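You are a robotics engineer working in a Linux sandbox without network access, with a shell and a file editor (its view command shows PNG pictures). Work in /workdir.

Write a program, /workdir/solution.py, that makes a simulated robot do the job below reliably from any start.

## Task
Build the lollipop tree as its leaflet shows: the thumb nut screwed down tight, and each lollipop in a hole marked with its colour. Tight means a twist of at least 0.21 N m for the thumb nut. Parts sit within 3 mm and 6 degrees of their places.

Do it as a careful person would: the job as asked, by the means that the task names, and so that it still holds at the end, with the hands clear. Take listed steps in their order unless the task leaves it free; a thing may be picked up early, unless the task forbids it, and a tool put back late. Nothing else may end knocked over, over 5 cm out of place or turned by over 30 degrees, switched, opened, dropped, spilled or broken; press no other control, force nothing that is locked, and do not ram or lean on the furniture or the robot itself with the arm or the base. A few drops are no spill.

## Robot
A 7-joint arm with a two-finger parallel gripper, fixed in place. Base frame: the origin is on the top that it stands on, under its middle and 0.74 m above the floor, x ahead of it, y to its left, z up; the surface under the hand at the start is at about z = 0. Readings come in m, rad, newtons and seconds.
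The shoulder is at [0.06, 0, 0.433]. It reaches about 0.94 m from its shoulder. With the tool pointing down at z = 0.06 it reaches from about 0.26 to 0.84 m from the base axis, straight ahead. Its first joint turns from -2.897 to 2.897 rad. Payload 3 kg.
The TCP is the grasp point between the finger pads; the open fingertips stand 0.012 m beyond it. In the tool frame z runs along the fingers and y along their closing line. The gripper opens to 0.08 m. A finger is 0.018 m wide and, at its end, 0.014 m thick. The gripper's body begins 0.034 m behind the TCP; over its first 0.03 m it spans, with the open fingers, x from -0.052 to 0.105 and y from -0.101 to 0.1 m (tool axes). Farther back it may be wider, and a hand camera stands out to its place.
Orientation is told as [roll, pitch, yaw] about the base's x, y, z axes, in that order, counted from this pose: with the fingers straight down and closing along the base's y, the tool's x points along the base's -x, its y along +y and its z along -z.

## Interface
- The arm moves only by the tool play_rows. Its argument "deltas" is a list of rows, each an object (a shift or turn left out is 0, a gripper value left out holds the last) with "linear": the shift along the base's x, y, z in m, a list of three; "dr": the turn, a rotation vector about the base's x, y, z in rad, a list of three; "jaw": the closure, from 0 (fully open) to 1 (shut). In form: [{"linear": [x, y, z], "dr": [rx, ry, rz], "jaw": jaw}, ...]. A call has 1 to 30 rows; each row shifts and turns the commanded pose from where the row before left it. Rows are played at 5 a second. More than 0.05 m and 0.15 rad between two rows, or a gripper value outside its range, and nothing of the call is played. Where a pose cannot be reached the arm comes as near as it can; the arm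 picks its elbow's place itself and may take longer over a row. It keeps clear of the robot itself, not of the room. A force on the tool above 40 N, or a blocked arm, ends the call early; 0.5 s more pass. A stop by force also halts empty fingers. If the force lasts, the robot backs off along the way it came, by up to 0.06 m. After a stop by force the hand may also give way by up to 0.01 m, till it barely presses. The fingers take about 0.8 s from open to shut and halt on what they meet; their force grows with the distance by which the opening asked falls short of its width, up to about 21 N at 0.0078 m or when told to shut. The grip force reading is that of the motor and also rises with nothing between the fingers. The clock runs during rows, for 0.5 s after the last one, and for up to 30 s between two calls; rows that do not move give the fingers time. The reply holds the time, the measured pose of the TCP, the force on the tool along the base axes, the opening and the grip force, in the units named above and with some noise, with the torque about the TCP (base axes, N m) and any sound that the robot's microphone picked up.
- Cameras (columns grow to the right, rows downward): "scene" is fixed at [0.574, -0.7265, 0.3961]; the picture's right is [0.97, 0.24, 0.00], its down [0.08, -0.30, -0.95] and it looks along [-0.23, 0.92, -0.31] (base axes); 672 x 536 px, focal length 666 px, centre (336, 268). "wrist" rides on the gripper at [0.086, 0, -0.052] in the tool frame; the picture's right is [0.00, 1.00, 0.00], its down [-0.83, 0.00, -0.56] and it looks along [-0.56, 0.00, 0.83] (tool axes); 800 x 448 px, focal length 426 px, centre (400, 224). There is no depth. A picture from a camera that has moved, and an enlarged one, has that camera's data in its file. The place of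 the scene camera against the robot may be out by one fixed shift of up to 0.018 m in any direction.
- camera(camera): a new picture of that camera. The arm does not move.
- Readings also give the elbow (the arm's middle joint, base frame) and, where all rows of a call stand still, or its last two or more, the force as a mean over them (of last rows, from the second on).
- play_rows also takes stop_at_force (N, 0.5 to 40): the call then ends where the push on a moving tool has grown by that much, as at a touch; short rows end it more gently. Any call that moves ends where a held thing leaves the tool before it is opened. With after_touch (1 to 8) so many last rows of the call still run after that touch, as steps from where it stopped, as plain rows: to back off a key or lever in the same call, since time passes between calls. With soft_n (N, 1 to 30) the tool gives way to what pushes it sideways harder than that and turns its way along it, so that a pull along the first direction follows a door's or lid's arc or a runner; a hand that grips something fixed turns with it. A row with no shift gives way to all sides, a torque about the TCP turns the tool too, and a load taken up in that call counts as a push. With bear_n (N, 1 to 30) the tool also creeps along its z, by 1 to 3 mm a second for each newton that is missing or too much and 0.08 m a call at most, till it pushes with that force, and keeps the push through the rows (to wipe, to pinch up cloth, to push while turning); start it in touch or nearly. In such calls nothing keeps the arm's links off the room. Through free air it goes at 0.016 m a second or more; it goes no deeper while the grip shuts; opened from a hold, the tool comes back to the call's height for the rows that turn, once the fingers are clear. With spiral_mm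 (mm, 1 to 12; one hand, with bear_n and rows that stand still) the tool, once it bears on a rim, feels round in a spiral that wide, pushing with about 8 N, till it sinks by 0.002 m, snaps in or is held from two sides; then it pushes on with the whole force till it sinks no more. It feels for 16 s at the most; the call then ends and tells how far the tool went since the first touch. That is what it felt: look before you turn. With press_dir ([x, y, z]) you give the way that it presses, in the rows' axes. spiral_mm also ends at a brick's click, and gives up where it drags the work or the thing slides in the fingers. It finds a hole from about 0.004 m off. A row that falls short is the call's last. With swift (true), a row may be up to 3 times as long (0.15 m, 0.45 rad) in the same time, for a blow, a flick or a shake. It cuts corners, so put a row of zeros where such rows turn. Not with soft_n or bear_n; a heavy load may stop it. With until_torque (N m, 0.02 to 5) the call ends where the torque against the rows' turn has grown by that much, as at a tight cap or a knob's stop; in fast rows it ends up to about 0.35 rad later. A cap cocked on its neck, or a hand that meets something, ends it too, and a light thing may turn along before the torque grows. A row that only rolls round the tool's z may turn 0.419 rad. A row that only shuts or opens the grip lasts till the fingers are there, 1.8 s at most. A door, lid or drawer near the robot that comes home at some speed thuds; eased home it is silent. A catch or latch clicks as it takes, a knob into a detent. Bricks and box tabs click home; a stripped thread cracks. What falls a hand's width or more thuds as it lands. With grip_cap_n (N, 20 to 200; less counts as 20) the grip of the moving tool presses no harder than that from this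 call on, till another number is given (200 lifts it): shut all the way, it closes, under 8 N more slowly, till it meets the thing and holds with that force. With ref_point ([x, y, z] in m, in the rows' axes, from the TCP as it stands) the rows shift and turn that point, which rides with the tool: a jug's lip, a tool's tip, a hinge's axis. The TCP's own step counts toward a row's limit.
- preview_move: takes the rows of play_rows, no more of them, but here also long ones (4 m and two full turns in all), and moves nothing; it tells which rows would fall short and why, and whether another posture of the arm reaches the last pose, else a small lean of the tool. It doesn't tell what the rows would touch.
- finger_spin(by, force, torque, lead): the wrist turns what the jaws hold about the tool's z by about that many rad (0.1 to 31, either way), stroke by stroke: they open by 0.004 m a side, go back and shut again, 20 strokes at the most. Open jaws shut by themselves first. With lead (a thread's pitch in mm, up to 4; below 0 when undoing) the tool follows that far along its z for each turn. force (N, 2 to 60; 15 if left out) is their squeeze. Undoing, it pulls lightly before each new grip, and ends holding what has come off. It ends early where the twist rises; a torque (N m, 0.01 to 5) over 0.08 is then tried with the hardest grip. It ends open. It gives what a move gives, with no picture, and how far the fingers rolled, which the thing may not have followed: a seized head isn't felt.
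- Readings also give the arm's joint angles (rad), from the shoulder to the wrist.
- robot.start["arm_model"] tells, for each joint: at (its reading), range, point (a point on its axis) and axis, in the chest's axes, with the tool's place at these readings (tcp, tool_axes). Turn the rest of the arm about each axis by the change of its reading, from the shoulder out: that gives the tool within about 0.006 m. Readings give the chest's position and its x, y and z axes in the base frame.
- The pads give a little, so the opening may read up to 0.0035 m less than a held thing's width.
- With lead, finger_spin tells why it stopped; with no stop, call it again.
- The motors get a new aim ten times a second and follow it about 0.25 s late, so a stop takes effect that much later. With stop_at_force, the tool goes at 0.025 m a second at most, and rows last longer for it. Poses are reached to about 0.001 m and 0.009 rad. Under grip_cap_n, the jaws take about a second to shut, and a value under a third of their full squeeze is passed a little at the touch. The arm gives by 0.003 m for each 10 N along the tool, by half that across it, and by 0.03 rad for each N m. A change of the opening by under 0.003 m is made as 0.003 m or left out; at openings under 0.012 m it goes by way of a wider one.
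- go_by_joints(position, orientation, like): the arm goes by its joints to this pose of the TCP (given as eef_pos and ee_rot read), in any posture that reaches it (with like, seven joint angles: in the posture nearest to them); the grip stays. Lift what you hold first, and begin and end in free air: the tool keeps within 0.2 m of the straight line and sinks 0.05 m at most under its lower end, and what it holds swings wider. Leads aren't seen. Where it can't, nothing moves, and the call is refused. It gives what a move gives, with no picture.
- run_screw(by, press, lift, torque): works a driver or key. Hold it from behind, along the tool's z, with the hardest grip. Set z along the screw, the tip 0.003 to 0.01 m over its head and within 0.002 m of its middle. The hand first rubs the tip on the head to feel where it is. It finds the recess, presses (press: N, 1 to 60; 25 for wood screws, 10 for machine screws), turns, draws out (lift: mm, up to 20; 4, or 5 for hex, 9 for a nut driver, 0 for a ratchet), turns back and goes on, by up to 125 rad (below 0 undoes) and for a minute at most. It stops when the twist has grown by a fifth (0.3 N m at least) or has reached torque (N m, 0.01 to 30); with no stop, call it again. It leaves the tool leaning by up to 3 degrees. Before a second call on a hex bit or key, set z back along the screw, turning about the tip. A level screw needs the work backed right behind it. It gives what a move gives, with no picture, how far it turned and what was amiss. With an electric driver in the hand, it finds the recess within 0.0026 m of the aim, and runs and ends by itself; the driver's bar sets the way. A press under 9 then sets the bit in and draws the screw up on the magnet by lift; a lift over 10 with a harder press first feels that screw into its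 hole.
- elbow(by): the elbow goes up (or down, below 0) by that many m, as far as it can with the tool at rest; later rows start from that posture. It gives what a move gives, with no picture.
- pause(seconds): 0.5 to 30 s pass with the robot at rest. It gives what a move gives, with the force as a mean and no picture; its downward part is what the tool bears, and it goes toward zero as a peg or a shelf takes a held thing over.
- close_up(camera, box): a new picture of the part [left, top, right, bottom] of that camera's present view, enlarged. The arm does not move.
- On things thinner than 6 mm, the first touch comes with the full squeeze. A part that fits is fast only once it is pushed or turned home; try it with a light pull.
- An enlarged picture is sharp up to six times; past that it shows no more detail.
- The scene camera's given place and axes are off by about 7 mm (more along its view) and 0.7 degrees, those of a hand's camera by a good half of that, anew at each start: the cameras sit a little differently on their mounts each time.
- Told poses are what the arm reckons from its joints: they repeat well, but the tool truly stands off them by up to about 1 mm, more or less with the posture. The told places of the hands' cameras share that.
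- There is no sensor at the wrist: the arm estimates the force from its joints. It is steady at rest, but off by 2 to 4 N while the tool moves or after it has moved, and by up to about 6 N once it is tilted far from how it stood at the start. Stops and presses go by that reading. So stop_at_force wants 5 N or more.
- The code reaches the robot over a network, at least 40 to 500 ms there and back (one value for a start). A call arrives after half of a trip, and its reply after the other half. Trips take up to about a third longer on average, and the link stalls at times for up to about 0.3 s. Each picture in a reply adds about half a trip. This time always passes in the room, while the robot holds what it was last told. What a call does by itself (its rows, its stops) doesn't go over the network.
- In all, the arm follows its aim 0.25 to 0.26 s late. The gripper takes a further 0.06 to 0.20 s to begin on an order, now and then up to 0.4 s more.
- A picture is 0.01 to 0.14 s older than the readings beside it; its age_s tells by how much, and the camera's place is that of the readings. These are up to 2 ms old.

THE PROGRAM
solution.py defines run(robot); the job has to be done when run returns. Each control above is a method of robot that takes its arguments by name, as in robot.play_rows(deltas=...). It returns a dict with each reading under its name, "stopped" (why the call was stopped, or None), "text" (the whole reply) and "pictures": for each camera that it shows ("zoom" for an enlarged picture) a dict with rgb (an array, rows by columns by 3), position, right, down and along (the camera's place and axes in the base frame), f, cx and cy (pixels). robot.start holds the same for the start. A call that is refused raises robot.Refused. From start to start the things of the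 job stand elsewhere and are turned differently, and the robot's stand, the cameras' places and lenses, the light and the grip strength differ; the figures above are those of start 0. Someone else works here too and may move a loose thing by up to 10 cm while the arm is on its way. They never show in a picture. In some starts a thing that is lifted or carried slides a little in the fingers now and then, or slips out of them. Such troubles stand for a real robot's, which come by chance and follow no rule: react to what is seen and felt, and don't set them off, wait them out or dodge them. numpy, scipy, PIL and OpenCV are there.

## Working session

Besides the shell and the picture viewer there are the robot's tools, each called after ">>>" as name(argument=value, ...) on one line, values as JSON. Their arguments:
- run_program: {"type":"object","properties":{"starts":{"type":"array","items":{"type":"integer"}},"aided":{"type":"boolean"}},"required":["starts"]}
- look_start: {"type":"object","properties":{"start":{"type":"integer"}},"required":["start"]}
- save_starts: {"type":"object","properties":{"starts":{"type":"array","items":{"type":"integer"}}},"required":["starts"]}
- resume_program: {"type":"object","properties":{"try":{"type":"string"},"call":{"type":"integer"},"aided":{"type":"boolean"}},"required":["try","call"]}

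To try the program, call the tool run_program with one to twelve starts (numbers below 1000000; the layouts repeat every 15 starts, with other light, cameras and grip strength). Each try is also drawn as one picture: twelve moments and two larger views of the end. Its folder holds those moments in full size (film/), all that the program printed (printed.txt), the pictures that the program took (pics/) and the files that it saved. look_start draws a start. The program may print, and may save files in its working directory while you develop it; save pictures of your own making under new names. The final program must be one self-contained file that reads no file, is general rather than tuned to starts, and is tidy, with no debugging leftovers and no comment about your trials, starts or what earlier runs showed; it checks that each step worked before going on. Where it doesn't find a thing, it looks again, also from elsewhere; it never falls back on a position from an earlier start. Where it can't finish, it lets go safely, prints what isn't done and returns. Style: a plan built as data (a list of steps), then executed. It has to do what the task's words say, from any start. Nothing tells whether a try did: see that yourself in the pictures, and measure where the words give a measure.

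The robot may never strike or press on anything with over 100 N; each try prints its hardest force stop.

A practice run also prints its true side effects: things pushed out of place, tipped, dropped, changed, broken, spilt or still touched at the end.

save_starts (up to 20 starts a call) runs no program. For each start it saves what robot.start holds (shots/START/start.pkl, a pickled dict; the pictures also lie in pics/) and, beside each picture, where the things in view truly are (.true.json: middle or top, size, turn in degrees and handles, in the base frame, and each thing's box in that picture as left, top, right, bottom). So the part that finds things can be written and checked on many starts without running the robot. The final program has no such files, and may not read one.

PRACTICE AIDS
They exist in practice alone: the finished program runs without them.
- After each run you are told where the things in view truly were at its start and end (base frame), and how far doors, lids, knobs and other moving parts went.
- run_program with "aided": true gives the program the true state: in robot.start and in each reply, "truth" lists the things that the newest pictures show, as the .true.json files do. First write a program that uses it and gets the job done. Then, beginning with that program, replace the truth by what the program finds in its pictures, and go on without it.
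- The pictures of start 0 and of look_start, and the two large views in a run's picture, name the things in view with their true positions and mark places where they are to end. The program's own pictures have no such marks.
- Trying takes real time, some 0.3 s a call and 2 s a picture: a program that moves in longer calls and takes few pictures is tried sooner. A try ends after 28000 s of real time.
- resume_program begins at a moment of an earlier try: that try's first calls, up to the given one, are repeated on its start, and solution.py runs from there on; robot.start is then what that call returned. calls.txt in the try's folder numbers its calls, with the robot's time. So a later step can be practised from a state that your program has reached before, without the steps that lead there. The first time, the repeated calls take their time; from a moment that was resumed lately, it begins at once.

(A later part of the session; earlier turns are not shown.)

```bash
cd /workdir; cat src/f_find.py src/c_robot.py
```

```text
# ---------------------------------------------------------------- finding things

CELL, CLEAR_STICK = 0.003, 0.9
STATIONS = np.concatenate([[0.017, 0.022], np.linspace(0.031, STICK_REACH - 0.0015, 12),
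                           STICK_REACH + np.array([0.003, 0.006])])


class TopView:
    """The bench as seen from above, put together from several views."""

    def __init__(self, views, leaflet, fixtures):
        self.views, (self.origin, self.yaw), self.maps = views, leaflet, {}
        across, ahead = np.meshgrid(np.arange(-BENCH_SIDE, BENCH_SIDE, CELL), np.arange(-0.68, SHEET_DEPTH, CELL))
        self.cells = self.origin + np.stack([across, ahead, 0 * ahead], -1) @ rz(self.yaw).T
        coarse, self.weights = self.cells[::8, ::8] + 0.02 * UP, []
        for view in views:
            clear = np.float32(~fixtures.hides(view.eye, coarse)) * (0.4 / norm(coarse - view.eye)) ** 3
            self.weights.append(cv2.resize(clear, self.cells.shape[1::-1]) * view.shows(self.cells))

    def map(self, colour, z):
        """From 1 where all views show the colour at that height to -1 where none does; 0 where unseen."""
        if (colour, z) not in self.maps:
            votes = sum(weight * (2 * view.at(colour, view.project(self.cells + z * UP)) - 1)
                        for view, weight in zip(self.views, self.weights))
            self.maps[colour, z] = np.float32(votes / (sum(self.weights) + 0.03))
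        return self.maps[colour, z]

    def match(self, patterns, z, size, angles):
        """The best place and axes for patterns (colour, signed distance from its patches), and its score."""
        span_ = CELL * np.arange(-int(size / CELL), int(size / CELL) + 1)
        points, best = np.stack(np.meshgrid(span_, span_, [0]), -1)[:, :, 0], (-1,)
        for angle in angles:
            total = 0
            for colour, distance in patterns:
                gaps = distance(points @ rz(angle))
                inside, border = gaps < -0.001, (gaps > 0.002) & (gaps < 0.008)
                kernel = np.float32(inside / inside.sum() - border / border.sum())
                total = total + cv2.filter2D(self.map(colour, z), -1, kernel, borderType=cv2.BORDER_CONSTANT)
            cell = np.unravel_index(total.argmax(), total.shape)
            if total[cell] / 2 / len(patterns) > best[0]:
                best = total[cell] / 2 / len(patterns), self.cells[cell], rz(self.yaw + angle)
        return best


def find_foot(top):
    score, place, axes = top.match([("orange", lambda p: norm(p) - FOOT_RADIUS)], 0.012, FOOT_RADIUS + 0.01, [0.0])
    return fit(Foot("foot", place, axes), top.views, FLAT, WIDE) if score > 0.4 else None


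def find_tier(top, name, screwed_down=False):
    """A tier by its marks: on the table, in its seat, or else caught on the post or on something low."""
    kind = TIERS[name]

    def marks(colour):
        middles = kind.ring * heading(np.array([angle for c, angle in kind.marks if c == colour]))
        return colour, lambda p: np.abs(norm(p[..., None, :] - middles).min(-1) - 0.007) - 0.004

    patterns, angles = [marks(c) for c in sorted(dict(kind.marks))], np.arange(0, np.pi / 2, 0.004 / kind.ring)
    searches = ((0, kind.seat), 0.3), ((0, 0.013, BLOCK_HEIGHT, 0.055, kind.seat, POST_SHOULDER), 0.15)
    for heights, least in [((kind.seat,), 0.1)] if screwed_down else searches:
        matches = [(*top.match(patterns, z + DISC_THICKNESS, kind.ring + 0.02, angles), z) for z in heights]
        for score, place, axes, z in sorted(matches, key=lambda match: -match[0]):
            if score > least:
                tier = Tier(name, place + z * UP, axes)
                if not screwed_down:
                    tier = fit(tier, top.views, ANYHOW, WIDE[1:], (0.01, 0.1))
                if z in (0, kind.seat) and abs(tier.place[2] - z) < 0.003 and tier.axes[2, 2] > np.cos(rad(3)):
                    tier = fit(Tier(name, at_height(tier.place, z), rz(tier.yaw)), top.views, FLAT_TURNING)
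                if confirmed(tier, top.views, share=0.3):
                    return tier
    return None


def find_block(top, name):
    half = np.array([BLOCK_LENGTH / 2, BLOCK_WIDTHS[name] / 2, 1])
    score, place, axes = top.match([("wood", lambda p: (np.abs(p) - half).max(-1))], BLOCK_HEIGHT, 0.135,
                                   rad(np.arange(0, 180, 3)))
    return fit(Block(name, place, axes), top.views, FLAT_TURNING, WIDE) if score > 0.5 else None


def round_blobs(view, colour):
    """Middles and radii, in pixels, of the round parts of a colour's patches."""
    mask = np.uint8(view.layer(colour))
    outlines = [c for c in cv2.findContours(mask, cv2.RETR_EXTERNAL, cv2.CHAIN_APPROX_SIMPLE)[0] if len(c) > 6]
    depth = cv2.distanceTransform(cv2.drawContours(mask, outlines, -1, 1, -1), cv2.DIST_L2, 5)
    blobs = []
    while depth.max() > 4 and len(blobs) < 30:
        _, radius, _, middle = cv2.minMaxLoc(depth)
        blobs.append((np.array(middle) + 0.5, radius))
        cv2.circle(depth, middle, int(1.5 * radius), 0, -1)
    return blobs


def ball_votes(views, colour, places, radius):
    """For each view and place, how well a ball shows there (1 at best), or nan where it is out of the picture."""
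    ring, votes = circle(1.0, count=12)[:, :2], []
    for view in views:
        pixels = view.project(places)[:, None]
        size = (radius * view.focal / np.maximum(view.depth(places), 0.02))[:, None, None]
        inside, outside = (view.at(colour, pixels + share * size * ring).mean(1) for share in (0.75, 1.4))
        votes.append(np.where(view.shows(places), inside - outside, np.nan))
    return np.array(votes)


def find_balls(views, colour, radius, room, heights):
    """Middles of balls of a colour, the surest first."""
    found = []
    for view in views:
        for pixel, size in round_blobs(view, colour):
            places = view.on_level(pixel, heights)
            ratio = size * view.depth(places) / (radius * view.focal)
            places = places[(ratio > 0.72) & (ratio < 1.25) & (room.solid_distance(places) > radius - 0.006)]
            if len(places):
                votes = ball_votes(views, colour, places, radius)
                total = np.nansum(np.maximum(votes - 0.3, -0.15), 0) - 2 * places[:, 2]
                found.append((total.max(), places[total.argmax()]))
    kept = []
    for total, place in sorted(found, key=lambda f: -f[0]):
        if total > 0.25 and all(norm(place - other) > 1.5 * radius for other in kept):
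            kept.append(place)
    return kept


def middle_hue(place, views, radius):
    hues = [view.at("hsv", view.project(place + circle(radius, count=12)))
            for view in views if view.shows(place)] + [np.zeros((0, 3))]
    hues = np.vstack(hues)
    hues = hues[(hues[:, 1] > 0.5) & (np.abs(hues[:, 0] - 45) < 15), 0]
    return np.median(hues) if len(hues) else 0.0


def find_nut(views, room, foot):
    """The nut: on the stud, or else standing on the table or on another part."""
    nuts = [fit(Nut("nut", at_height(foot.place, NUT_SEAT + 0.004), np.eye(3)), views, (2,), WIDE[1:])] if foot else []
    heights = np.array([0, DISC_THICKNESS, BLOCK_HEIGHT] + [kind.seat + DISC_THICKNESS for kind in TIERS.values()])
    nuts += [fit(Nut("nut", place - 0.015 * UP, np.eye(3)), views, FLAT)
             for place in find_balls(views, "amber", NUT_RADIUS, room, heights + 0.015)]
    return next((nut for nut in nuts if confirmed(nut, views, room)
                 and 30 < middle_hue(nut.place + 0.015 * UP, views, 0.006) < 43), None)


def sideways(pixels):
    """For lines of pixels, the direction across each."""
    return (unit(pixels[:, -1] - pixels[:, 0] + 1e-9) @ [[0, 1], [-1, 0]])[:, None]


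def stick_votes(view, lollipop, sticks, hidden):
    """For each direction, how well the view shows a wrapper's twist and then a white stick that way."""
    points = lollipop.place + STATIONS[:, None] * sticks[:, None]
    pixels = view.project(points)
    scale = view.focal / np.maximum(view.depth(points), 0.02)
    side = sideways(pixels) * scale[..., None]
    left, a, b, right = (view.at("tone", pixels + across * side) for across in (-0.0036, -0.0007, 0.0007, 0.0036))
    middle = (a + b) / 2
    lighter = middle.min(-1) - np.maximum(left.min(-1), right.min(-1))
    unlike = np.minimum(norm(middle - left), norm(middle - right)) - 0.5 * norm(left - right) - np.ptp(middle, axis=-1)
    ridge = np.tanh(np.maximum(lighter, 0.35 * unlike) / 0.15).clip(0)
    twist = view.at(lollipop.name, pixels[:, :2]) - 0.5
    past_head = norm(pixels - view.project(lollipop.place)) > (HEAD_RADIUS + 0.002) * scale
    votes = np.hstack([3 * twist, ridge[:, 2:-2] - 0.15, -ridge[:, -2:]])
    return (votes * (past_head & ~hidden & (view.at("open", pixels) > 0.99))).sum(1) / 15


def directions(count):
    k = np.arange(count) + 0.5
    z = 1 - 2 * k / count
    return np.sqrt(1 - z * z)[:, None] * heading(k * np.pi * (3 - np.sqrt(5))) + z[:, None] * UP


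def best_direction(score, sticks):
    for keep, spread in ((10, 0.025), (4, 0.01), (2, 0.004)):
        sticks = sticks[np.argsort(-score(sticks))[:keep]]
        sticks = unit(np.vstack([sticks] + [sticks + size * spread * offset
                                            for size in (0.5, 1.2) for offset in directions(14)]))
    return sticks[score(sticks).argmax()]


def find_stick(lollipop, views, room):
    """The lollipop with its stick turned as the views show it and as it can rest."""
    views = sorted((v for v in views if v.shows(lollipop.place)), key=lambda v: norm(v.eye - lollipop.place))[:6]
    room = room.around(lollipop.place, 0.1)
    aloft = min(lollipop.place[2], room.solid_distance(lollipop.place)) > HEAD_RADIUS + 0.02

    def score(sticks):
        tips = lollipop.place + STICK_REACH * sticks
        inside = room.solid_distance(lollipop.place + STATIONS[:, None] * sticks[:, None]) < -0.002
        resting = 3 * (sticks[:, 2] < -0.99) if aloft else np.exp(-((tips[:, 2] - STICK_RADIUS) / 0.002) ** 2)
        return (sum(stick_votes(view, lollipop, sticks, inside) for view in views) + 0.1 * resting
                - 2 * (tips[:, 2] < -0.001) - 0.5 * inside[:, :7].any(1))

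    drop = np.clip((lollipop.place[2] - STICK_RADIUS) / STICK_REACH, -1, 1)
    return lollipop.pointing(best_direction(score, np.vstack([directions(2500), circle(np.sqrt(1 - drop ** 2), -drop, 240)])))


def same_head(head, other, views):
    """Whether a head is another one over again, be it at a wrong distance from the camera."""
    offset = other.place - head.place
    sights = [unit(head.place - view.eye) for view in views if view.shows(head.place)]
    return norm(offset) < 0.02 or (head.name == other.name and all(norm(np.cross(s, offset)) < 0.008 for s in sights))


def find_heads(views, room, known=()):
    """The heads of the lollipops, other than those already known."""
    found = list(known)
    for colour in LOLLIPOP_COLOURS:
        for place in find_balls(views, colour, HEAD_RADIUS, room, np.arange(HEAD_HEIGHT, 0.2, 0.004)):
            head = fit(Lollipop(colour, place, np.eye(3)), views, FREE)
            if head.place[2] < HEAD_HEIGHT + 0.004:
                head = fit(replace(head, place=at_height(head.place, HEAD_HEIGHT)), views, FLAT)
            if (not any(same_head(head, other, views) for other in found) and confirmed(head, views, room)
                    and room.solid_distance(head.place) > HEAD_RADIUS / 2
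                    and (colour != "yellow" or middle_hue(head.place, views, 0.005) > 43)):
                found.append(head)
    return found[len(known):]


def standing(colour, hole):
    return Lollipop(colour, hole + (STICK_REACH - HOLE_DEPTH) * UP, DOWN)


def seated_in(hole, head):
    """The lollipop standing in the hole, if its head is where it then would be."""
    reach = hole - HOLE_DEPTH * UP - head.place
    fits = norm(reach[:2]) < 0.01 and abs(norm(reach) - STICK_REACH) < 0.005 and reach[2] < 0
    return head.pointing(unit(reach)) if fits else None


def find_planted(views, room, colour, hole):
    head = fit(standing(colour, hole), views, FLAT, WIDE[1:], (0.004, 0))
    return seated_in(hole, head) if confirmed(head, views, room, share=0.33) else None


def find_things(views, leaflet, screwed_down):
    """Everything on the bench that the views show; under the tight nut the tiers stand as one."""
    room = leaflet_shape(*leaflet) + STAND
    top = TopView(views, leaflet, room)
    large = find_tier(top, "large tier", screwed_down)
    if screwed_down:
        small = large and Tier("small tier", at_height(large.place, TIERS["small tier"].seat), large.axes)
    else:
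        small = find_tier(top, "small tier")
    hidden = large is not None and large.place[2] == large.kind.seat
    foot = Foot("foot", at_height(large.place, 0), large.axes) if hidden else find_foot(top)
    things = [t for t in (foot, large, small, *(find_block(top, name) for name in BLOCK_WIDTHS)) if t]
    room = sum((thing.shape() for thing in things), room)
    marks = [mark for tier in (large, small) if tier for mark in tier.holes()]
    planted = list(filter(None, (find_planted(views, room, *mark) for mark in marks if screwed_down)))
    for head in find_heads(views, room, planted):
        seated = (seated_in(hole, head) for _, hole in marks)
        things.append(next(filter(None, seated), None) or find_stick(head, views, room))
    return things + planted + list(filter(None, [find_nut(views, room, foot)]))


def calibrate_on_bench(camera, views, leaflet):
    """Calibrates the camera, first roughly on the big things and then on the marks and the heads."""
    camera.seat_on(views)
    for finely in (False, True):
        room = leaflet_shape(*leaflet) + STAND
        top = TopView(views, leaflet, room)
        things = [t for t in (find_foot(top), *(find_block(top, name) for name in BLOCK_WIDTHS)) if t]
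        if finely:
            tiers = [t for t in (find_tier(top, name) for name in TIERS) if t]
            things = tiers + find_heads(views, sum((thing.shape() for thing in things + tiers), room))
        calibrate(camera, [(t, FREE if t.place[2] > 0.02 else t.slides) for t in things], views,
                  (0.003, 0.002, 0.0015) if finely else (0.02, 0.012, 0.006, 0.003))
        leaflet = find_leaflet(views, leaflet)
    return leaflet


def find_post(view, foot):
    """The square post, from an enlarged picture from above."""
    posts = [fit(Post("post", foot.place, rz(yaw)), [view], FLAT_TURNING, (0.003, 0.0015, 0.0007, 0.0004))
             for yaw in rad([0, 22.5, 45, 67.5])]
    post = max(posts, key=lambda p: support(p, view, reach=0.0003)[0])
    found, due = support(post, view, reach=0.0003)
    if found < max(20, 0.6 * due):
        raise Trouble("the post's square is not clear")
    return post


def held_stick_votes(view, tones, lollipop, sticks):
    """For each direction, how well a near view shows the two sides of a stick that ends where it should."""
    stations = np.concatenate([np.linspace(0.034, STICK_REACH - 0.005, 14),
                               STICK_REACH + 0.001 * np.array([-3.1, -2.3, -1.5, -0.7, 0.0, 1.1, 1.7, 2.4])])
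    points = lollipop.place + stations[:, None] * sticks[:, None]
    pixels = view.project(points)
    side = sideways(pixels) * view.focal / view.depth(points)[..., None]
    left, a, middle, b, right = (lookup(tones, pixels + across * side) for across in (-0.0028, -0.001, 0, 0.001, 0.0028))
    sides = (np.tanh(norm(left - a) / 0.12) + np.tanh(norm(right - b) / 0.12)) / 2
    core = (a + 2 * middle + b) / 4
    ridge, steps = norm(core - left) + norm(core - right) - norm(left - right), norm(np.diff(core, axis=1))
    inside, beyond = ridge[:, 15:19].min(1), ridge[:, 19:].mean(1)
    ending = (inside - beyond) / (inside + 2 * beyond + 0.04)
    evenness = (steps[:, 18] - steps[:, 10:17].max(1)) / (steps[:, 10:19].max(1) + 0.04)
    return sides[:, :18].mean(1) + 0.35 * ending + 0.25 * evenness


def find_held_lollipop(views, held):
    """The lollipop between the fingers, measured afresh as far as the views show it; poses are in the tool's frame."""
    view, (place, axes) = views[-1], views[-1].hand
    expected = found = held.moved(place, axes).taken_as(WrappedHead)
    across = unit(np.cross(expected.place - view.eye, axes[:, 1]))
    pitch, skew = grid(rad(np.arange(-30, 31, 0.75)), rad(np.arange(-14, 14.1, 0.5)))

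    def votes(sticks):
        return np.mean([held_stick_votes(view, other.layer("tone"), head, sticks) for other in views], 0)

    def score(sticks):
        moved = norm(view.ray(view.project(head.place + STICK_REACH * sticks)) - unit(expected.tip - view.eye))
        return votes(sticks) + 0.12 * np.exp(-(moved / 0.006) ** 2) - 0.8 * norm(sticks - expected.stick)

    for _ in range(2):
        head = expected.pointing(found.stick)
        slide = max(np.arange(-0.012, 0.0121, 0.001),
                    key=lambda d: support(head.shifted(d * across), view, reach=0.001)[0] - 500 * abs(d))
        head = fit(head.shifted(slide * across), [view], FREE, FINE, (0.0005, 0))
        stick = best_direction(score, axes @ ry(pitch) @ rz(skew) @ held.stick)
        clear = votes(stick[None])[0] > CLEAR_STICK
        DEBUG.append(votes(stick[None])[0])
        found = head.pointing(stick if clear else expected.stick)
    if not confirmed(found, [view], share=0.3):
        raise Trouble("the lollipop is not between the fingers")
    if clear:
        found = fit(found.taken_as(WholeLollipop), [view], ANYHOW, (0.0004,), (0.0002, 0.01))
    return found.taken_as(Lollipop).seen_from(place, axes)
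DEBUG=[]


# ---------------------------------------------------------------- driving the robot

OPEN_GAP = 0.08


def floats(values):
    return [float(v) for v in values]


class Arm:
    """The robot, with its readings and its commanded pose kept track of; heights count from the table."""

    def __init__(self, robot):
        self.robot, self.level = robot, 0.0
        self.note(robot.start)
        self.aim = self.place, self.axes

    def note(self, reply):
        self.place = reply["eef_pos"] + self.level * UP
        self.axes = Rotation.from_euler("xyz", reply["ee_rot"]).as_matrix() @ DOWN
        self.q, self.gap = np.array(reply["joint angles"]), reply["finger_gap"]

    def set_level(self, level):
        rise, self.level = (level - self.level) * UP, level
        self.place, self.aim = self.place + rise, (self.aim[0] + rise, self.aim[1])

    def call(self, control, **arguments):
        try:
            reply = getattr(self.robot, control)(**arguments)
        except self.robot.Refused as refusal:
            raise Trouble(f"{control} was refused: {refusal}") from None
        if "eef_pos" in reply:
            self.note(reply)
        return reply

    def play(self, rows, **options):
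        """Plays rows, and tells whether they were cut short."""
        reply = self.call("play_rows", deltas=rows, **options)
        for row in rows:
            self.aim = self.aim[0] + row.get("linear", 0), turned(row.get("dr", (0, 0, 0))) @ self.aim[1]
        cut = reply["stopped"] is not None or "out of reach" in reply["text"]
        if cut or "bear_n" in options:
            self.aim = self.place, self.axes
        return cut

    def move(self, places, axes=None, step=0.025, **options):
        """Straight legs through the places, turning on the first; tells whether they were cut short."""
        rows, turn = [], np.zeros(3) if axes is None else turn_between(self.aim[1], axes)
        for shift in np.diff(np.vstack([self.aim[0], places]), axis=0):
            count = int(max(norm(shift) / step, norm(turn) / 0.1)) + 1
            rows += [{"linear": floats(shift / count), "dr": floats(turn / count)}] * count
            turn = np.zeros(3)
        return any(self.play(rows[k:k + 30], **options) for k in range(0, len(rows), 30))

    def grip(self, gap):
        self.play([{"jaw": float(np.clip(1 - gap / OPEN_GAP, 0, 1))}])

    def go(self, goal):
        """A straight move of the joints, made in shorter legs where a long one is refused."""
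        place, axes = tool_pose(goal)
        length = np.abs(goal - self.q).max()
        if length < 1.4:
            try:
                reply = self.call("go_by_joints", position=floats(place), like=floats(goal),
                                  orientation=floats(Rotation.from_matrix(axes @ DOWN).as_euler("xyz")))
            except Trouble:
                if length < 0.3:
                    if self.move(place + self.level * UP, axes):
                        raise
                    return
            else:
                if reply["stopped"] is not None:
                    self.aim = self.place, self.axes
                    raise Trouble("the arm was stopped on its way")
                self.aim = place + self.level * UP, axes
                return
        for q in np.linspace(self.q, goal, max(2, int(length / 1.2) + 1) + 1)[1:]:
            self.go(q)
```

```bash
cd /workdir; cat src/d_sight.py
```

```text
# ---------------------------------------------------------------- pictures

COLOURS = {  # range of hue in degrees, range of saturation
    "red": (-20, 10, 0.4, 1), "orange": (11, 28, 0.4, 1), "wood": (26, 39, 0.22, 0.52), "amber": (34, 43, 0.45, 1),
    "yellow": (37, 64, 0.52, 1), "green": (100, 165, 0.32, 1), "any orange": (5, 32, 0.2, 1),
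}
TINTS = {"red tint": (0.82, -0.41, -0.41), "yellow tint": (0.5, 0.31, -0.81), "green tint": (-0.66, 0.75, -0.09)}


def lookup(image, pixels):
    """Bilinear samples of an image at pixel positions of any shape; zero outside."""
    flat = np.float32(np.reshape(pixels, (-1, 2))) - 0.5
    padded = np.resize(flat, (len(flat) // 1024 + 1, 1024, 2))
    values = cv2.remap(image, padded, None, cv2.INTER_LINEAR).reshape(-1, *image.shape[2:])
    return values[:len(flat)].reshape(np.shape(pixels)[:-1] + image.shape[2:])


def told_pose(picture):
    return np.array(picture["position"]), np.column_stack([picture["right"], picture["down"], picture["along"]])


class Camera:
    """The wrist camera: its told place on the hand, and its small errors of mounting and of colour."""

    def __init__(self, picture, place, axes):
        eye, facing = told_pose(picture)
        self.seat, self.facing = (eye - place) @ axes, axes.T @ facing
        self.focal, self.centre = picture["f"], np.array([picture["cx"], picture["cy"]])
        self.drift, self.level, self.shift, self.turn = np.zeros(3), 0.0, np.zeros(3), np.eye(3)
        self.balance = np.ones(3, np.float32)

    def seat_on(self, views):
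        """Makes the camera's told places agree with the hand's readings."""
        matrix = np.vstack([np.hstack([view.reading[1], np.eye(3)]) for view in views])
        offsets = np.concatenate([view.told[0] - view.reading[0] for view in views])
        solution = np.linalg.lstsq(matrix, offsets, rcond=None)[0]
        self.seat, self.drift = solution[:3], solution[3:]
        self.facing = Rotation.from_matrix([view.reading[1].T @ view.told[1] for view in views]).mean().as_matrix()

    def balance_on(self, views):
        pixels = np.vstack([view.rgb[::7, ::7].reshape(-1, 3) for view in views]) + 1.0
        pixels = pixels[pixels.min(1) > 0.7 * pixels.max(1)]
        self.balance = np.float32(np.median(pixels.mean(1, keepdims=True) / pixels, 0))

    def hand_poses(self, eyes, axes):
        tool = axes @ self.facing.T
        return eyes - tool @ self.seat, tool

    def border(self, points):
        """How many pixels inside the picture's edge points of the tool's frame lie."""
        local = ((points - self.seat) @ self.facing - self.shift) @ self.turn
        return (self.centre - np.abs(self.focal * local[..., :2] / np.maximum(local[..., 2:], 0.005))).min(-1)


class View:
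    """One picture of the wrist camera, with the hand's readings when it was taken."""

    def __init__(self, camera, picture, reading, gap):
        self.camera, self.told, self.reading, self.gap = camera, told_pose(picture), reading, gap
        self.focal, self.centre = picture["f"], np.array([picture["cx"], picture["cy"]])
        self.rgb, self.layers = picture["rgb"], {}
        self.size = np.array(self.rgb.shape[1::-1])

    @property
    def mount(self):
        return self.told[0] - self.camera.drift + self.camera.level * UP

    @property
    def hand(self):
        return self.camera.hand_poses(self.mount, self.told[1])

    @property
    def eye(self):
        return self.mount + self.told[1] @ self.camera.shift

    @property
    def axes(self):
        return self.told[1] @ self.camera.turn

    def depth(self, points):
        return (points - self.eye) @ self.axes[:, 2]

    def project(self, points):
        local = (points - self.eye) @ self.axes
        return self.centre + self.focal * local[..., :2] / np.maximum(local[..., 2:], 0.005)

    def ray(self, pixels):
        local = (pixels - self.centre) / self.focal
        return unit(np.concatenate([local, np.ones_like(local[..., :1])], -1) @ self.axes.T)

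    def on_level(self, pixels, z):
        ray = self.ray(pixels)
        return self.eye + ray * ((z - self.eye[2]) / np.minimum(ray[..., 2], -0.05))[..., None]

    def at(self, name, pixels):
        return lookup(self.layer(name), pixels)

    def shows(self, points):
        return (self.depth(points) > 0.02) & (self.at("open", self.project(points)) > 0.99)

    def layer(self, name):
        if name not in self.layers:
            self.layers[name] = np.float32(self.make_layer(name))
        return self.layers[name]

    def make_layer(self, name):
        if name == "colour":
            return cv2.GaussianBlur(self.rgb * self.camera.balance / 255, None, 0.6)
        if name == "grey":
            return self.layer("colour").mean(2)
        if name == "tone":
            return np.log(self.layer("colour") + 0.08)
        if name in TINTS:
            return self.layer("tone") @ np.float32(TINTS[name])
        if name == "hsv":
            return cv2.cvtColor(self.layer("colour"), cv2.COLOR_RGB2HSV)
        if name == "open":
            return self.past_fingers()
        if name == "streaks":
            return self.streaks()
        if name.startswith("not "):
            return 1 - self.layer(name[4:])
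        low, high, least, most = COLOURS[name]
        hue, saturation, value = np.moveaxis(self.layer("hsv"), 2, 0)
        return (((hue - low) % 360 < high - low) & (saturation > least) & (saturation <= most)
                & (saturation * value > 0.035))

    def past_fingers(self):
        mask = np.ones(self.rgb.shape[:2], np.uint8)
        for middle, half, axes in finger_boxes(self.gap):
            corners = carried(*self.hand, box_edges((middle, half + 0.0005, axes), 1.0))
            cv2.fillConvexPoly(mask, cv2.convexHull(np.int32(self.project(corners))), 0)
        return mask

    def segments(self, least):
        found = cv2.createLineSegmentDetector().detect(np.uint8(np.clip(self.layer("grey") * 300, 0, 255)))[0]
        ends = np.zeros((0, 2, 2)) if found is None else found.reshape(-1, 2, 2) + 0.5
        return ends[(norm(ends[:, 1] - ends[:, 0]) > least) & (lookup(self.layer("open"), ends.mean(1)) > 0.5)]

    def streaks(self):
        """Straight edges and lines, as the cosine and sine of twice their direction."""
        image = np.zeros(self.rgb.shape[:2] + (2,), np.float32)
        for a, b in self.segments(14):
            angle = 2 * float(bearing(b - a))
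            cv2.line(image, np.int32(16 * a - 8), np.int32(16 * b - 8), (np.cos(angle), np.sin(angle)), 1, 8, 4)
        return image


# ---------------------------------------------------------------- the leaflet

def sheet_point(across, up):
    return np.stack(np.broadcast_arrays(across, up * np.cos(SHEET_SLOPE), up * np.sin(SHEET_SLOPE)), -1)


def leaflet_shape(place, yaw):
    """The leaflet on its easel, with the walls and the neighbouring work place that bound the bench."""
    top = sheet_point(0.0, SHEET_LENGTH)
    front = sheet_point(0.0, SHEET_LENGTH / 2), np.array([SHEET_WIDTH / 2, SHEET_LENGTH / 2, 0.002]), rx(SHEET_SLOPE)
    filling = front[0] - 0.012 * front[2][:, 2], front[1] + (0, -0.008, 0.01), front[2]
    back = span((-SHEET_WIDTH / 2, SHEET_WIDTH / 2), (top[1] - 0.005, SHEET_DEPTH), (0, top[2]))
    bounds = (span((-3, 3), (SHEET_DEPTH, 1), (0, 3)), span((-2, -BENCH_SIDE), (-0.65, 1), (0, 3)),
              span((BENCH_SIDE, 2), (-0.65, 1), (0, 0.22)))
    front, back, *others = (placed(box, place, rz(yaw)) for box in (front, back, filling, *bounds))
    return Shape.edged(front) + Shape([back, *others])


def find_leaflet(views, guess=None):
    """Place of the middle of the leaflet's lower edge and its heading, from its outline and printed grid."""
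    rows, columns_ = np.array(SHEET_ROWS), np.array(SHEET_COLUMNS)
    level = sheet_point(*grid(np.linspace(-0.19, 0.19, 12), rows))
    rising = sheet_point(*grid(columns_, np.linspace(0.02, 0.26, 9)))
    points = np.vstack([level, rising])
    further = np.vstack([level + sheet_point(0.01, 0), rising + sheet_point(0, 0.01)])

    def score(poses, blurred):
        places, axes, total = poses * (1, 1, 0), rz(poses[:, 2]), 0
        for view, streaks in blurred:
            pixels = view.project(carried(places, axes, points))
            angle = 2 * bearing(view.project(carried(places, axes, further)) - pixels)
            found = lookup(streaks, pixels)
            total = total + np.tanh(found[..., 0] * np.cos(angle) + found[..., 1] * np.sin(angle)).sum(1)
        return total

    def blur(width):
        return [(v, cv2.GaussianBlur(v.layer("streaks"), None, width) * 2.5 * width) for v in views]

    coarse, fine, starts = blur(4.0), blur(1.5), [] if guess is None else [[(*guess[0][:2], guess[1])]]
    for view, streaks in coarse if guess is None else ():
        ends = view.segments(45)
        ends = ends[np.argsort(-norm(ends[:, 1] - ends[:, 0]))[:25]]
        if len(ends):
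            k, up, across = grid(np.arange(len(ends)), rows, np.arange(-0.19, 0.2, 0.012))
            a, b = (view.on_level(ends[k, end], up * np.sin(SHEET_SLOPE)) for end in (0, 1))
            yaw = bearing(b - a) + np.pi * (np.cross(b - a, a - SHOULDER)[:, 2] < 0)
            poses = (a + b) / 2 - (rz(yaw) @ sheet_point(across, up)[..., None])[..., 0]
            poses[:, 2] = yaw
            starts.append(poses[np.argsort(-score(poses, [(view, streaks)]))[:60]])
    if not starts:
        raise Trouble("the leaflet is not in view")
    poses = np.vstack(starts)
    steps = np.column_stack(grid(*[(-1, 0, 1)] * 3)) * (1, 1, 4)
    for keep, size, blurred in ((12, 0.004, coarse), (4, 0.002, coarse), (2, 0.001, fine), (1, 0.0004, fine)):
        poses = poses[np.argsort(-score(poses, blurred))[:keep]]
        for _ in range(5):
            trials = poses[:, None] + size * steps
            best = score(trials.reshape(-1, 3), blurred).reshape(len(poses), -1).argmax(1)
            poses = trials[np.arange(len(poses)), best]
    if score(poses, fine)[0] < 45:
        raise Trouble("the leaflet is not in view")
    return at_height(poses[0], 0.0), poses[0, 2]
```

```bash
cd /workdir; cat src/b_arm.py
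```

```text
# ---------------------------------------------------------------- the arm's kinematics

DOWN = np.diag([-1.0, 1.0, -1.0])
SHOULDER = np.array([0.06, 0.0, 0.433])
UPPER_ARM, FOREARM, ELBOW_OFFSET, WRIST_OFFSET, TOOL_LENGTH = 0.316, 0.384, 0.0825, 0.088, 0.207
LINKS = ((0, 0, 0), (0, 0, -1), (0, UPPER_ARM, 1), (ELBOW_OFFSET, 0, 1),
         (-ELBOW_OFFSET, FOREARM, -1), (0, 0, 1), (WRIST_OFFSET, 0, 1))
JOINT_SIGN = np.array([1, 1, 1, -1, 1, -1, 1.0])
JOINT_ZERO = np.array([0, 0, 0, 0, 0, np.pi, np.pi / 4])
JOINT_LOW = np.array([-2.862, -1.727, -2.862, 0.5, -2.862, -0.575, -3.647])
JOINT_HIGH = np.array([2.862, 1.727, 2.862, 3.036, 2.862, 3.124, 2.076])
FLANGE_TURN = 0.75 * np.pi
DRAWN_IN = np.array([-0.3, 0.0, 2.5, 0.0, 0.94])  # joints 2 to 6 with the hand high and near, pointing down


def link_frames(q):
    """Place and axes of the seven links and of the tool, for any number of postures."""
    angles = np.asarray(q, float) * JOINT_SIGN + JOINT_ZERO
    axes = np.broadcast_to(np.eye(3), angles.shape[:-1] + (3, 3))
    place, frames = SHOULDER, []
    for k, (across, along, twist) in enumerate(LINKS):
        place = place + across * axes[..., 0]
        axes = axes @ rx(twist * np.pi / 2)
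        place = place + along * axes[..., 2]
        axes = axes @ rz(angles[..., k])
        frames.append((place, axes))
    return frames + [(place + TOOL_LENGTH * axes[..., 2], axes @ rz(FLANGE_TURN))]


def tool_pose(q):
    return link_frames(q)[-1]


def joint_room(q):
    return np.minimum(q - JOINT_LOW, JOINT_HIGH - q).min(-1)


def inverse_kinematics(places, axes, samples=48):
    """Postures that reach the tool poses, over a sweep of the last joint, and whose pose each is."""
    last = np.linspace(JOINT_LOW[6] + 0.08, JOINT_HIGH[6] - 0.08, samples) + JOINT_ZERO[6]
    owner, t7 = grid(np.arange(len(places)), last)
    link6 = axes[owner] @ rz(-FLANGE_TURN - t7) @ rx(-np.pi / 2)
    to_shoulder = SHOULDER - places[owner] + TOOL_LENGTH * axes[owner, :, 2] + WRIST_OFFSET * link6[..., 0]
    upper, fore = np.hypot(ELBOW_OFFSET, UPPER_ARM), np.hypot(ELBOW_OFFSET, FOREARM)
    cosine = (upper ** 2 + fore ** 2 - norm(to_shoulder) ** 2) / (2 * upper * fore)
    t4 = (np.arccos(np.clip(cosine, -1, 1)) + np.arctan2(-UPPER_ARM, -ELBOW_OFFSET)
          - np.arctan2(FOREARM, -ELBOW_OFFSET))
    x4 = ELBOW_OFFSET * (1 - np.cos(t4)) - UPPER_ARM * np.sin(t4)
    y4 = ELBOW_OFFSET * np.sin(t4) - UPPER_ARM * np.cos(t4) - FOREARM
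    v6 = np.einsum("nji,nj->ni", link6, to_shoulder)
    keep = (np.abs(cosine) < 1) & (np.abs(v6[:, 2]) < np.abs(x4))
    owner, t7, link6, t4, x4, y4, v6 = (a[keep] for a in (owner, t7, link6, t4, x4, y4, v6))
    first, found = np.arcsin(v6[:, 2] / x4), []
    for t5 in (first, wrap(np.pi - first)):
        t6 = (np.arctan2(y4, x4 * np.cos(t5)) - bearing(v6) + 1) % (2 * np.pi) - 1
        link3 = link6 @ rz(-t6) @ ry(-t5) @ rz(-t4) @ rx(-np.pi / 2)
        t1, t2 = bearing(link3[:, :, 2]), np.arccos(np.clip(link3[:, 2, 2], -1, 1))
        t3 = np.arctan2(link3[:, 2, 1], -link3[:, 2, 0])
        for shoulder in ((t1, t2, t3), (wrap(t1 + np.pi), -t2, wrap(t3 + np.pi))):
            found.append(np.stack([*shoulder, t4, t5, t6, t7], -1))
    q = (np.concatenate(found) - JOINT_ZERO) * JOINT_SIGN
    keep = joint_room(q) > 0.01
    return q[keep], np.tile(owner, 4)[keep]


def jacobian(frames):
    """How the tool shifts and, weighed as a length, turns with each joint."""
    spins = np.stack([axes[..., 2] for _, axes in frames[:7]], -2) * JOINT_SIGN[:, None]
    levers = np.stack([frames[-1][0] - place for place, _ in frames[:7]], -2)
    return np.swapaxes(np.concatenate([np.cross(spins, levers), 0.3 * spins], -1), -1, -2)


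def force_noise(q):
    """Newtons by which the felt force errs for a newton metre in the joints; large near a singular posture."""
    matrix = jacobian(link_frames(q))
    spread = np.linalg.inv(matrix @ np.swapaxes(matrix, -1, -2) + 1e-7 * np.eye(6))
    return np.sqrt(np.trace(spread[..., :3, :3], axis1=-2, axis2=-1))


def settle(q, place, axes):
    """The posture near q that reaches a nearby tool pose, as the arm would track it, or None."""
    q = np.array(q, float)
    for _ in range(12):
        frames = link_frames(q)
        error = np.concatenate([place - frames[-1][0], 0.3 * turn_between(frames[-1][1], axes)])
        if norm(error) < 1e-4:
            return q
        matrix = jacobian(frames)
        matrix[:, np.minimum(q - JOINT_LOW, JOINT_HIGH - q) < 0.005] *= 0.05
        step = matrix.T @ np.linalg.solve(matrix @ matrix.T + 1e-5 * np.eye(6), error)
        q = np.clip(q + step / max(1.0, np.abs(step).max() / 0.3), JOINT_LOW, JOINT_HIGH)
    return None


def track(q, places, axes):
    """Postures along straight tool moves through the places, or None where the arm cannot follow."""
    postures, here = [np.array(q, float)], tool_pose(q)[0]
    for there in places:
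        for place in np.linspace(here, there, int(norm(there - here) / 0.012) + 2)[1:]:
            q = settle(postures[-1], place, axes)
            if q is None or np.abs(q - postures[-1]).max() > 0.25:
                return None
            postures.append(q)
        here = there
    return np.array(postures)


def awkwardness(q):
    """A cost that grows near joint limits, with a stretched or swung-out elbow and a flipped wrist."""
    room = np.minimum(q - JOINT_LOW, JOINT_HIGH - q)
    return ((np.maximum(0, 1 - room / 0.3) ** 2).sum(-1) + 0.12 * q[..., 2] ** 2 + 0.04 * q[..., 4] ** 2
            + np.maximum(0, 0.9 - q[..., 3]) + np.maximum(0, -0.5 - q[..., 1]))


# ---------------------------------------------------------------- shapes and clearances

def span(x, y, z, axes=np.eye(3)):
    """A box from its extents: middle, half sizes and axes."""
    extents = np.array([x, y, z], float)
    return extents.mean(1), np.abs(extents[:, 1] - extents[:, 0]) / 2, axes


def placed(box, place, axes):
    return place + axes @ box[0], box[1], axes @ box[2]


def box_edges(box, step):
    middle, half, axes = box
    points = [np.insert(np.array(corner, float), k, t)
              for k in range(3) for corner in product((-1, 1), repeat=2)
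              for t in np.linspace(-1, 1, int(2 * half[k] / step) + 2)]
    return middle + (np.unique(points, axis=0) * half) @ axes.T


def balls_at(points, radius):
    points = np.reshape(points, (-1, 3))
    return np.column_stack([points, np.broadcast_to(radius, len(points))])


def box_distance(points, box):
    """Signed distance to a box; points are columns."""
    middle, half, axes = (np.float32(a) for a in box)
    over = np.abs(axes.T @ points - (middle @ axes)[:, None]) - half[:, None]
    return np.sqrt((np.maximum(over, 0) ** 2).sum(0)) + np.minimum(over.max(0), 0)


def drum_distance(points, drum):
    """Signed distance to an upright cylinder; points are columns."""
    x, y, radius, bottom, top = np.float32(drum)
    side = np.sqrt((points[0] - x) ** 2 + (points[1] - y) ** 2) - radius
    end = np.abs(points[2] - (bottom + top) / 2) - (top - bottom) / 2
    return np.sqrt(np.maximum(side, 0) ** 2 + np.maximum(end, 0) ** 2) + np.minimum(np.maximum(side, end), 0)


def columns(points):
    return np.ascontiguousarray(np.reshape(points, (-1, 3)).T, np.float32)


def carried(places, axes, points):
    """Points given in a frame, for each of that frame's poses."""
    return places[..., None, :] + points @ np.swapaxes(axes, -1, -2)


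@dataclass
class Shape:
    """Bulky parts as boxes and upright cylinders; thin parts and edges as balls."""
    boxes: list = field(default_factory=list)
    drums: list = field(default_factory=list)
    balls: np.ndarray = field(default_factory=lambda: np.zeros((0, 4)))

    def __add__(self, other):
        return Shape(self.boxes + other.boxes, self.drums + other.drums, np.vstack([self.balls, other.balls]))

    @staticmethod
    def edged(*boxes):
        return Shape(list(boxes), balls=balls_at(np.vstack([box_edges(box, 0.012) for box in boxes]), 0.0))

    def grown(self, margin):
        return Shape([(middle, half + margin, axes) for middle, half, axes in self.boxes],
                     [np.add(drum, (0, 0, margin, -margin, margin)) for drum in self.drums],
                     self.balls + (0, 0, 0, margin))

    def widened(self, margin):
        """Where its cylinders can be after a shift over the table."""
        return Shape(drums=[np.add(drum, (0, 0, margin, 0, 0)) for drum in self.drums])

    def around(self, point, reach, lowest=0.0):
        """The parts within reach of a point, without the balls below a height."""
        column = columns(point)
        return Shape([b for b in self.boxes if box_distance(column, b)[0] < reach],
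                     [d for d in self.drums if drum_distance(column, d)[0] < reach],
                     self.balls[(norm(self.balls[:, :3] - point) < reach) & (self.balls[:, 2] >= lowest)])

    def solid_distance(self, points):
        column = columns(points)
        least = np.ones(column.shape[1], np.float32)
        for box in self.boxes:
            least = np.minimum(least, box_distance(column, box))
        for drum in self.drums:
            least = np.minimum(least, drum_distance(column, drum))
        return least.reshape(np.shape(points)[:-1])

    def hides(self, eyes, points):
        """Whether a bulky part stands between eyes and points."""
        shares = np.linspace(0, 1, 40)[1:, None] ** 1.5
        lines = points[..., None, :] + shares * (eyes - points)[..., None, :]
        return (self.solid_distance(lines) < 0).any(-1)

    def distance(self, points):
        least = self.solid_distance(points)
        if len(self.balls):
            column, middles = columns(points), np.float32(self.balls[:, :3])
            squares = (middles ** 2).sum(1)[:, None] - 2 * middles @ column + (column ** 2).sum(0)
            gaps = np.sqrt(np.maximum(squares, 0)) - np.float32(self.balls[:, 3:])
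            least = np.minimum(least, gaps.min(0).reshape(least.shape))
        return least


HAND_BOXES = (
    span((-0.021, 0.021), (-0.102, 0.102), (-0.05, -0.034)),
    span((-0.027, 0.027), (-0.103, 0.103), (-0.07, -0.05)),
    span((-0.032, 0.032), (-0.103, 0.103), (-0.106, -0.07)),
    span((-0.033, 0.033), (-0.092, 0.102), (-0.145, -0.106)),
    span((-0.052, -0.02), (-0.016, 0.016), (-0.081, -0.044)),
    span((0.03, 0.08), (-0.005, 0.005), (-0.096, -0.074)),
    span((0.078, 0.104), (-0.013, 0.013), (-0.078, -0.052), ry(rad(-34.2))),
)
HAND_POINTS = np.vstack([box_edges(box, 0.035) for box in HAND_BOXES])
HAND_MARGIN, ARM_MARGIN = 0.002, 0.012
FINGER_REACH = 0.012
LINK_BALLS = {
    2: np.array([(0, 0, -0.1, 0.06), (0.08, 0.06, 0, 0.058), (0.08, 0.02, 0, 0.058)]),
    3: np.array([(0, 0, 0.02, 0.058), (0, 0, 0.06, 0.058), (-0.08, 0.095, 0, 0.06)]),
    4: np.array([(0, 0, -0.22, 0.06), (0, 0.04, -0.18, 0.052), (0, 0.08, -0.13, 0.036),
                 (0, 0.085, -0.08, 0.036), (0, 0.055, 0, 0.058), (0, 0.08, 0, 0.055)]),
    5: np.array([(0, 0, 0, 0.058), (0.044, 0, 0, 0.056), (0.088, 0.035, 0, 0.054), (0.088, -0.015, 0, 0.054)]),
    6: np.array([(0, 0, 0.075, 0.048)]),
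}
PLATE = span((-0.197, 0.148), (-0.131, 0.214), (0.064, 0.1))
PLATE_RIM = box_edges(PLATE, 0.012)
STAND = Shape([PLATE, span((-0.095, 0.07), (-0.098, 0.096), (0.1, 0.125))],
              [(0, 0, 0.125, 0, 0.064), (0.06, 0, 0.076, 0.1, 0.17), (0.0, 0, 0.09, 0.1, 0.19),
               (0.06, 0, 0.066, 0.17, 0.24), (0.06, 0, 0.06, 0.24, 0.433)],
              balls_at(PLATE_RIM[PLATE_RIM[:, 0] > -0.1], 0.0))
POLE = Shape(drums=[(-0.162, 0.169, 0.045, 0.1, 1.6)])
OWN_BODY = STAND.grown(0.011) + POLE  # with the distance that the robot keeps from itself


@lru_cache(64)
def finger_boxes(gap):
    return [box for side in (1, -1) for box in (
        span((-0.009, 0.009), (side * gap / 2, side * (gap / 2 + 0.0145)), (-0.012, FINGER_REACH)),
        span((-0.0105, 0.0105), (side * (gap / 2 + 0.005), side * (gap / 2 + 0.026)), (-0.034, -0.014)))]


@lru_cache(64)
def finger_points(gap):
    return np.vstack([box_edges(box, 0.013) for box in finger_boxes(gap)])


def hand_height(places, axes, gap):
    """Least height of the hand over the table, for many tool poses."""
    body, fingers = ((axes[:, 2] @ points.T).min(1) for points in (HAND_POINTS, finger_points(gap)))
    return places[:, 2] + np.minimum(body - HAND_MARGIN, fingers)


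def hand_clearance(room, places, axes, gap):
    """Least distance of the hand from the room, for many tool poses."""
    if len(places) > 500:
        return np.concatenate([hand_clearance(room, places[k:k + 500], axes[k:k + 500], gap)
                               for k in range(0, len(places), 500)])
    least = np.ones(len(places))
    local = (room.balls[:, :3] - places[:, None]) @ axes
    for boxes, points, margin in ((HAND_BOXES, HAND_POINTS, HAND_MARGIN), (finger_boxes(gap), finger_points(gap), 0.0)):
        gaps = room.solid_distance(carried(places, axes, points)).min(1)
        if len(room.balls):
            gaps = np.minimum(gaps, (Shape(list(boxes)).solid_distance(local) - room.balls[:, 3]).min(1))
        least = np.minimum(least, gaps - margin)
    return least


def load_clearance(room, places, axes, load):
    """Distance from the room and the table of each ball that the hand carries (given in the tool's frame)."""
    middles = carried(places, axes, load[:, :3])
    return np.minimum(room.distance(middles), middles[..., 2]) - load[:, 3]


def arm_clearance(room, q):
    """Least distance of the arm's links from the room, and of its wrist and hand from its own body."""
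    frames = link_frames(q)
    middles = np.concatenate([carried(*frames[k], b[:, :3]) for k, b in LINK_BALLS.items()], 1)
    radii = np.concatenate([b[:, 3] for b in LINK_BALLS.values()])
    gaps = np.minimum((room + POLE).distance(middles), middles[..., 2]) - radii - ARM_MARGIN
    outer = len(LINK_BALLS[2]) + len(LINK_BALLS[3])
    points = np.concatenate([middles[:, outer:], carried(*frames[-1], HAND_POINTS[::3])], 1)
    sizes = np.concatenate([radii[outer:], np.full(len(HAND_POINTS[::3]), 0.006)])
    own, offsets = STAND.solid_distance(points), points - SHOULDER
    own[:, len(LINK_BALLS[4]):len(radii) - outer] -= 0.016
    for link, low, high in ((1, -0.07, 0.07), (2, 0.0, 0.15)):
        axis = frames[link][1][:, None, :, 2]
        along = np.clip((offsets * axis).sum(-1), low, high)
        own = np.minimum(own, norm(offsets - along[..., None] * axis) - 0.074)
    return gaps.min(1), (own - sizes).min(1)


def clearance(room, q, gap, load=None):
    """Least distance of the whole arm, and its load, from everything."""
    places, axes = tool_pose(q)
    gaps, own = arm_clearance(room, q)
    room = room + OWN_BODY
    found = [gaps, 3 * own, hand_clearance(room, places, axes, gap), hand_height(places, axes, gap)]
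    return np.min(found + ([] if load is None else [load_clearance(room, places, axes, load).min(1)]), 0)


def best_postures(room, places, axes, near=None):
    """For each tool pose the handiest clear posture and its cost (infinite where there is none)."""
    q, owner = inverse_kinematics(places, axes, 48 if len(places) > 50 else 96)
    best, costs = np.zeros((len(places), 7)), np.full(len(places), np.inf)
    cost = awkwardness(q) + (0 if near is None else 0.12 * np.abs(q - near).max(1))
    order = np.lexsort((cost, owner))
    rank = np.arange(len(order)) - np.searchsorted(owner[order], owner[order])
    for low, high in ((0, 4), (4, 16), (16, 200)):
        batch = order[(rank >= low) & (rank < high) & (cost[order] < costs[owner[order]] - 0.5)]
        if len(batch):
            gaps, own = arm_clearance(room, q[batch])
            total = (cost[batch] + np.maximum(0, 1 - gaps / 0.03) ** 2 + 2 * np.maximum(0, 1 - own / 0.03) ** 2
                     + np.clip(force_noise(q[batch]) / 10 - 0.9, 0, 3))
            for k in np.flatnonzero((gaps > 0) & (own > 0.003)):
                if total[k] < costs[owner[batch[k]]]:
                    costs[owner[batch[k]]], best[owner[batch[k]]] = total[k], q[batch[k]]
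    return best, costs


def find_route(room, start, goal, gap, load=None):
    """Postures between which straight joint moves stay clear, the goal last; None if there are none."""
    ends = np.array([start, goal])
    end_room = np.minimum(clearance(room, ends, gap, load), 0.025) - 0.002

    def clear(a, b):
        q = np.linspace(a, b, int(np.abs(b - a).max() / 0.035) + 3)
        places = tool_pose(q)[0]
        if (places[:, 2].min() < places[[0, -1], 2].min() - 0.03
                or norm(places - np.linspace(places[0], places[-1], len(q))).max() > 0.15):
            if np.abs(b - a).max() < 0.4:
                return None
            halves = clear(a, (a + b) / 2), clear((a + b) / 2, b)
            return None if None in halves else halves[0] + [(a + b) / 2] + halves[1]
        from_ends = np.abs(q[:, None] - ends).max(-1)
        needed = np.minimum(0.025, (end_room + 0.04 * np.maximum(0, from_ends - 0.1)).min(1))
        for part in (slice(3, None, 6), slice(None)):
            if len(q[part]) and (clearance(room, q[part], gap, load) < needed[part]).any():
                return None
        return []

    direct = clear(start, goal)
    if direct is not None:
        return direct + [goal]
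    rng, nodes = np.random.default_rng(0), [start, goal]
    for q in ends:
        place, axes = tool_pose(q)
        for rise in (0.06, 0.14, 0.24):
            path = track(q, [place + rise * UP], axes)
            nodes += [] if path is None else [path[-1]]
        nearby = np.clip(q + rng.normal(0, 0.18, (80, 7)), JOINT_LOW + 0.05, JOINT_HIGH - 0.05)
        nodes += list(nearby[np.argsort(-clearance(room, nearby, gap, load))[:6]])
    blocked, edges = {(0, 1)}, {}
    for spread in (0.0, 0.15, 0.3, 0.6):
        shares = np.clip(rng.uniform(-0.2, 1.2, (120, 2)), 0, 1)[:, [0, 0, 0, 0, 1, 1, 1]]
        trial = start + shares * (goal - start)
        trial[:, 1:6] += rng.uniform(0, 1, (len(trial), 2))[:, [0, 0, 0, 1, 1]] * (DRAWN_IN - trial[:, 1:6])
        trial = np.clip(trial + rng.normal(0, spread, trial.shape), JOINT_LOW + 0.1, JOINT_HIGH - 0.1)
        trial = trial[(tool_pose(trial)[0][:, 2] > 0.2) & (trial[:, 1] > -0.7)]
        nodes += list(trial[clearance(room, trial, gap, load) > 0.04][:25])
        steps = np.array(nodes)[:, None] - np.array(nodes)
        lengths = np.abs(steps).max(-1) + 0.2 * norm(steps) + 0.5
        for _ in range(120):
            for i, j in blocked:
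                lengths[i, j] = lengths[j, i] = np.inf
            chain = shortest_chain(lengths)
            if chain is None:
                break
            for i, j in zip(chain, chain[1:]):
                if (i, j) not in edges:
                    edges[i, j] = clear(nodes[i], nodes[j])
                if edges[i, j] is None:
                    blocked.add((i, j))
                    break
            else:
                return [q for i, j in zip(chain, chain[1:]) for q in edges[i, j] + [nodes[j]]]
    return None


def shortest_chain(lengths):
    """The cheapest chain of nodes from node 0 to node 1."""
    cost, before = lengths[0].copy(), np.zeros(len(lengths), int)
    for _ in range(5):
        through = cost[:, None] + lengths
        better = through.min(0) < cost
        cost[better], before[better] = through.min(0)[better], through.argmin(0)[better]
    if np.isinf(cost[1]):
        return None
    chain = [1]
    while chain[0] != 0:
        chain.insert(0, before[chain[0]])
    return chain
```

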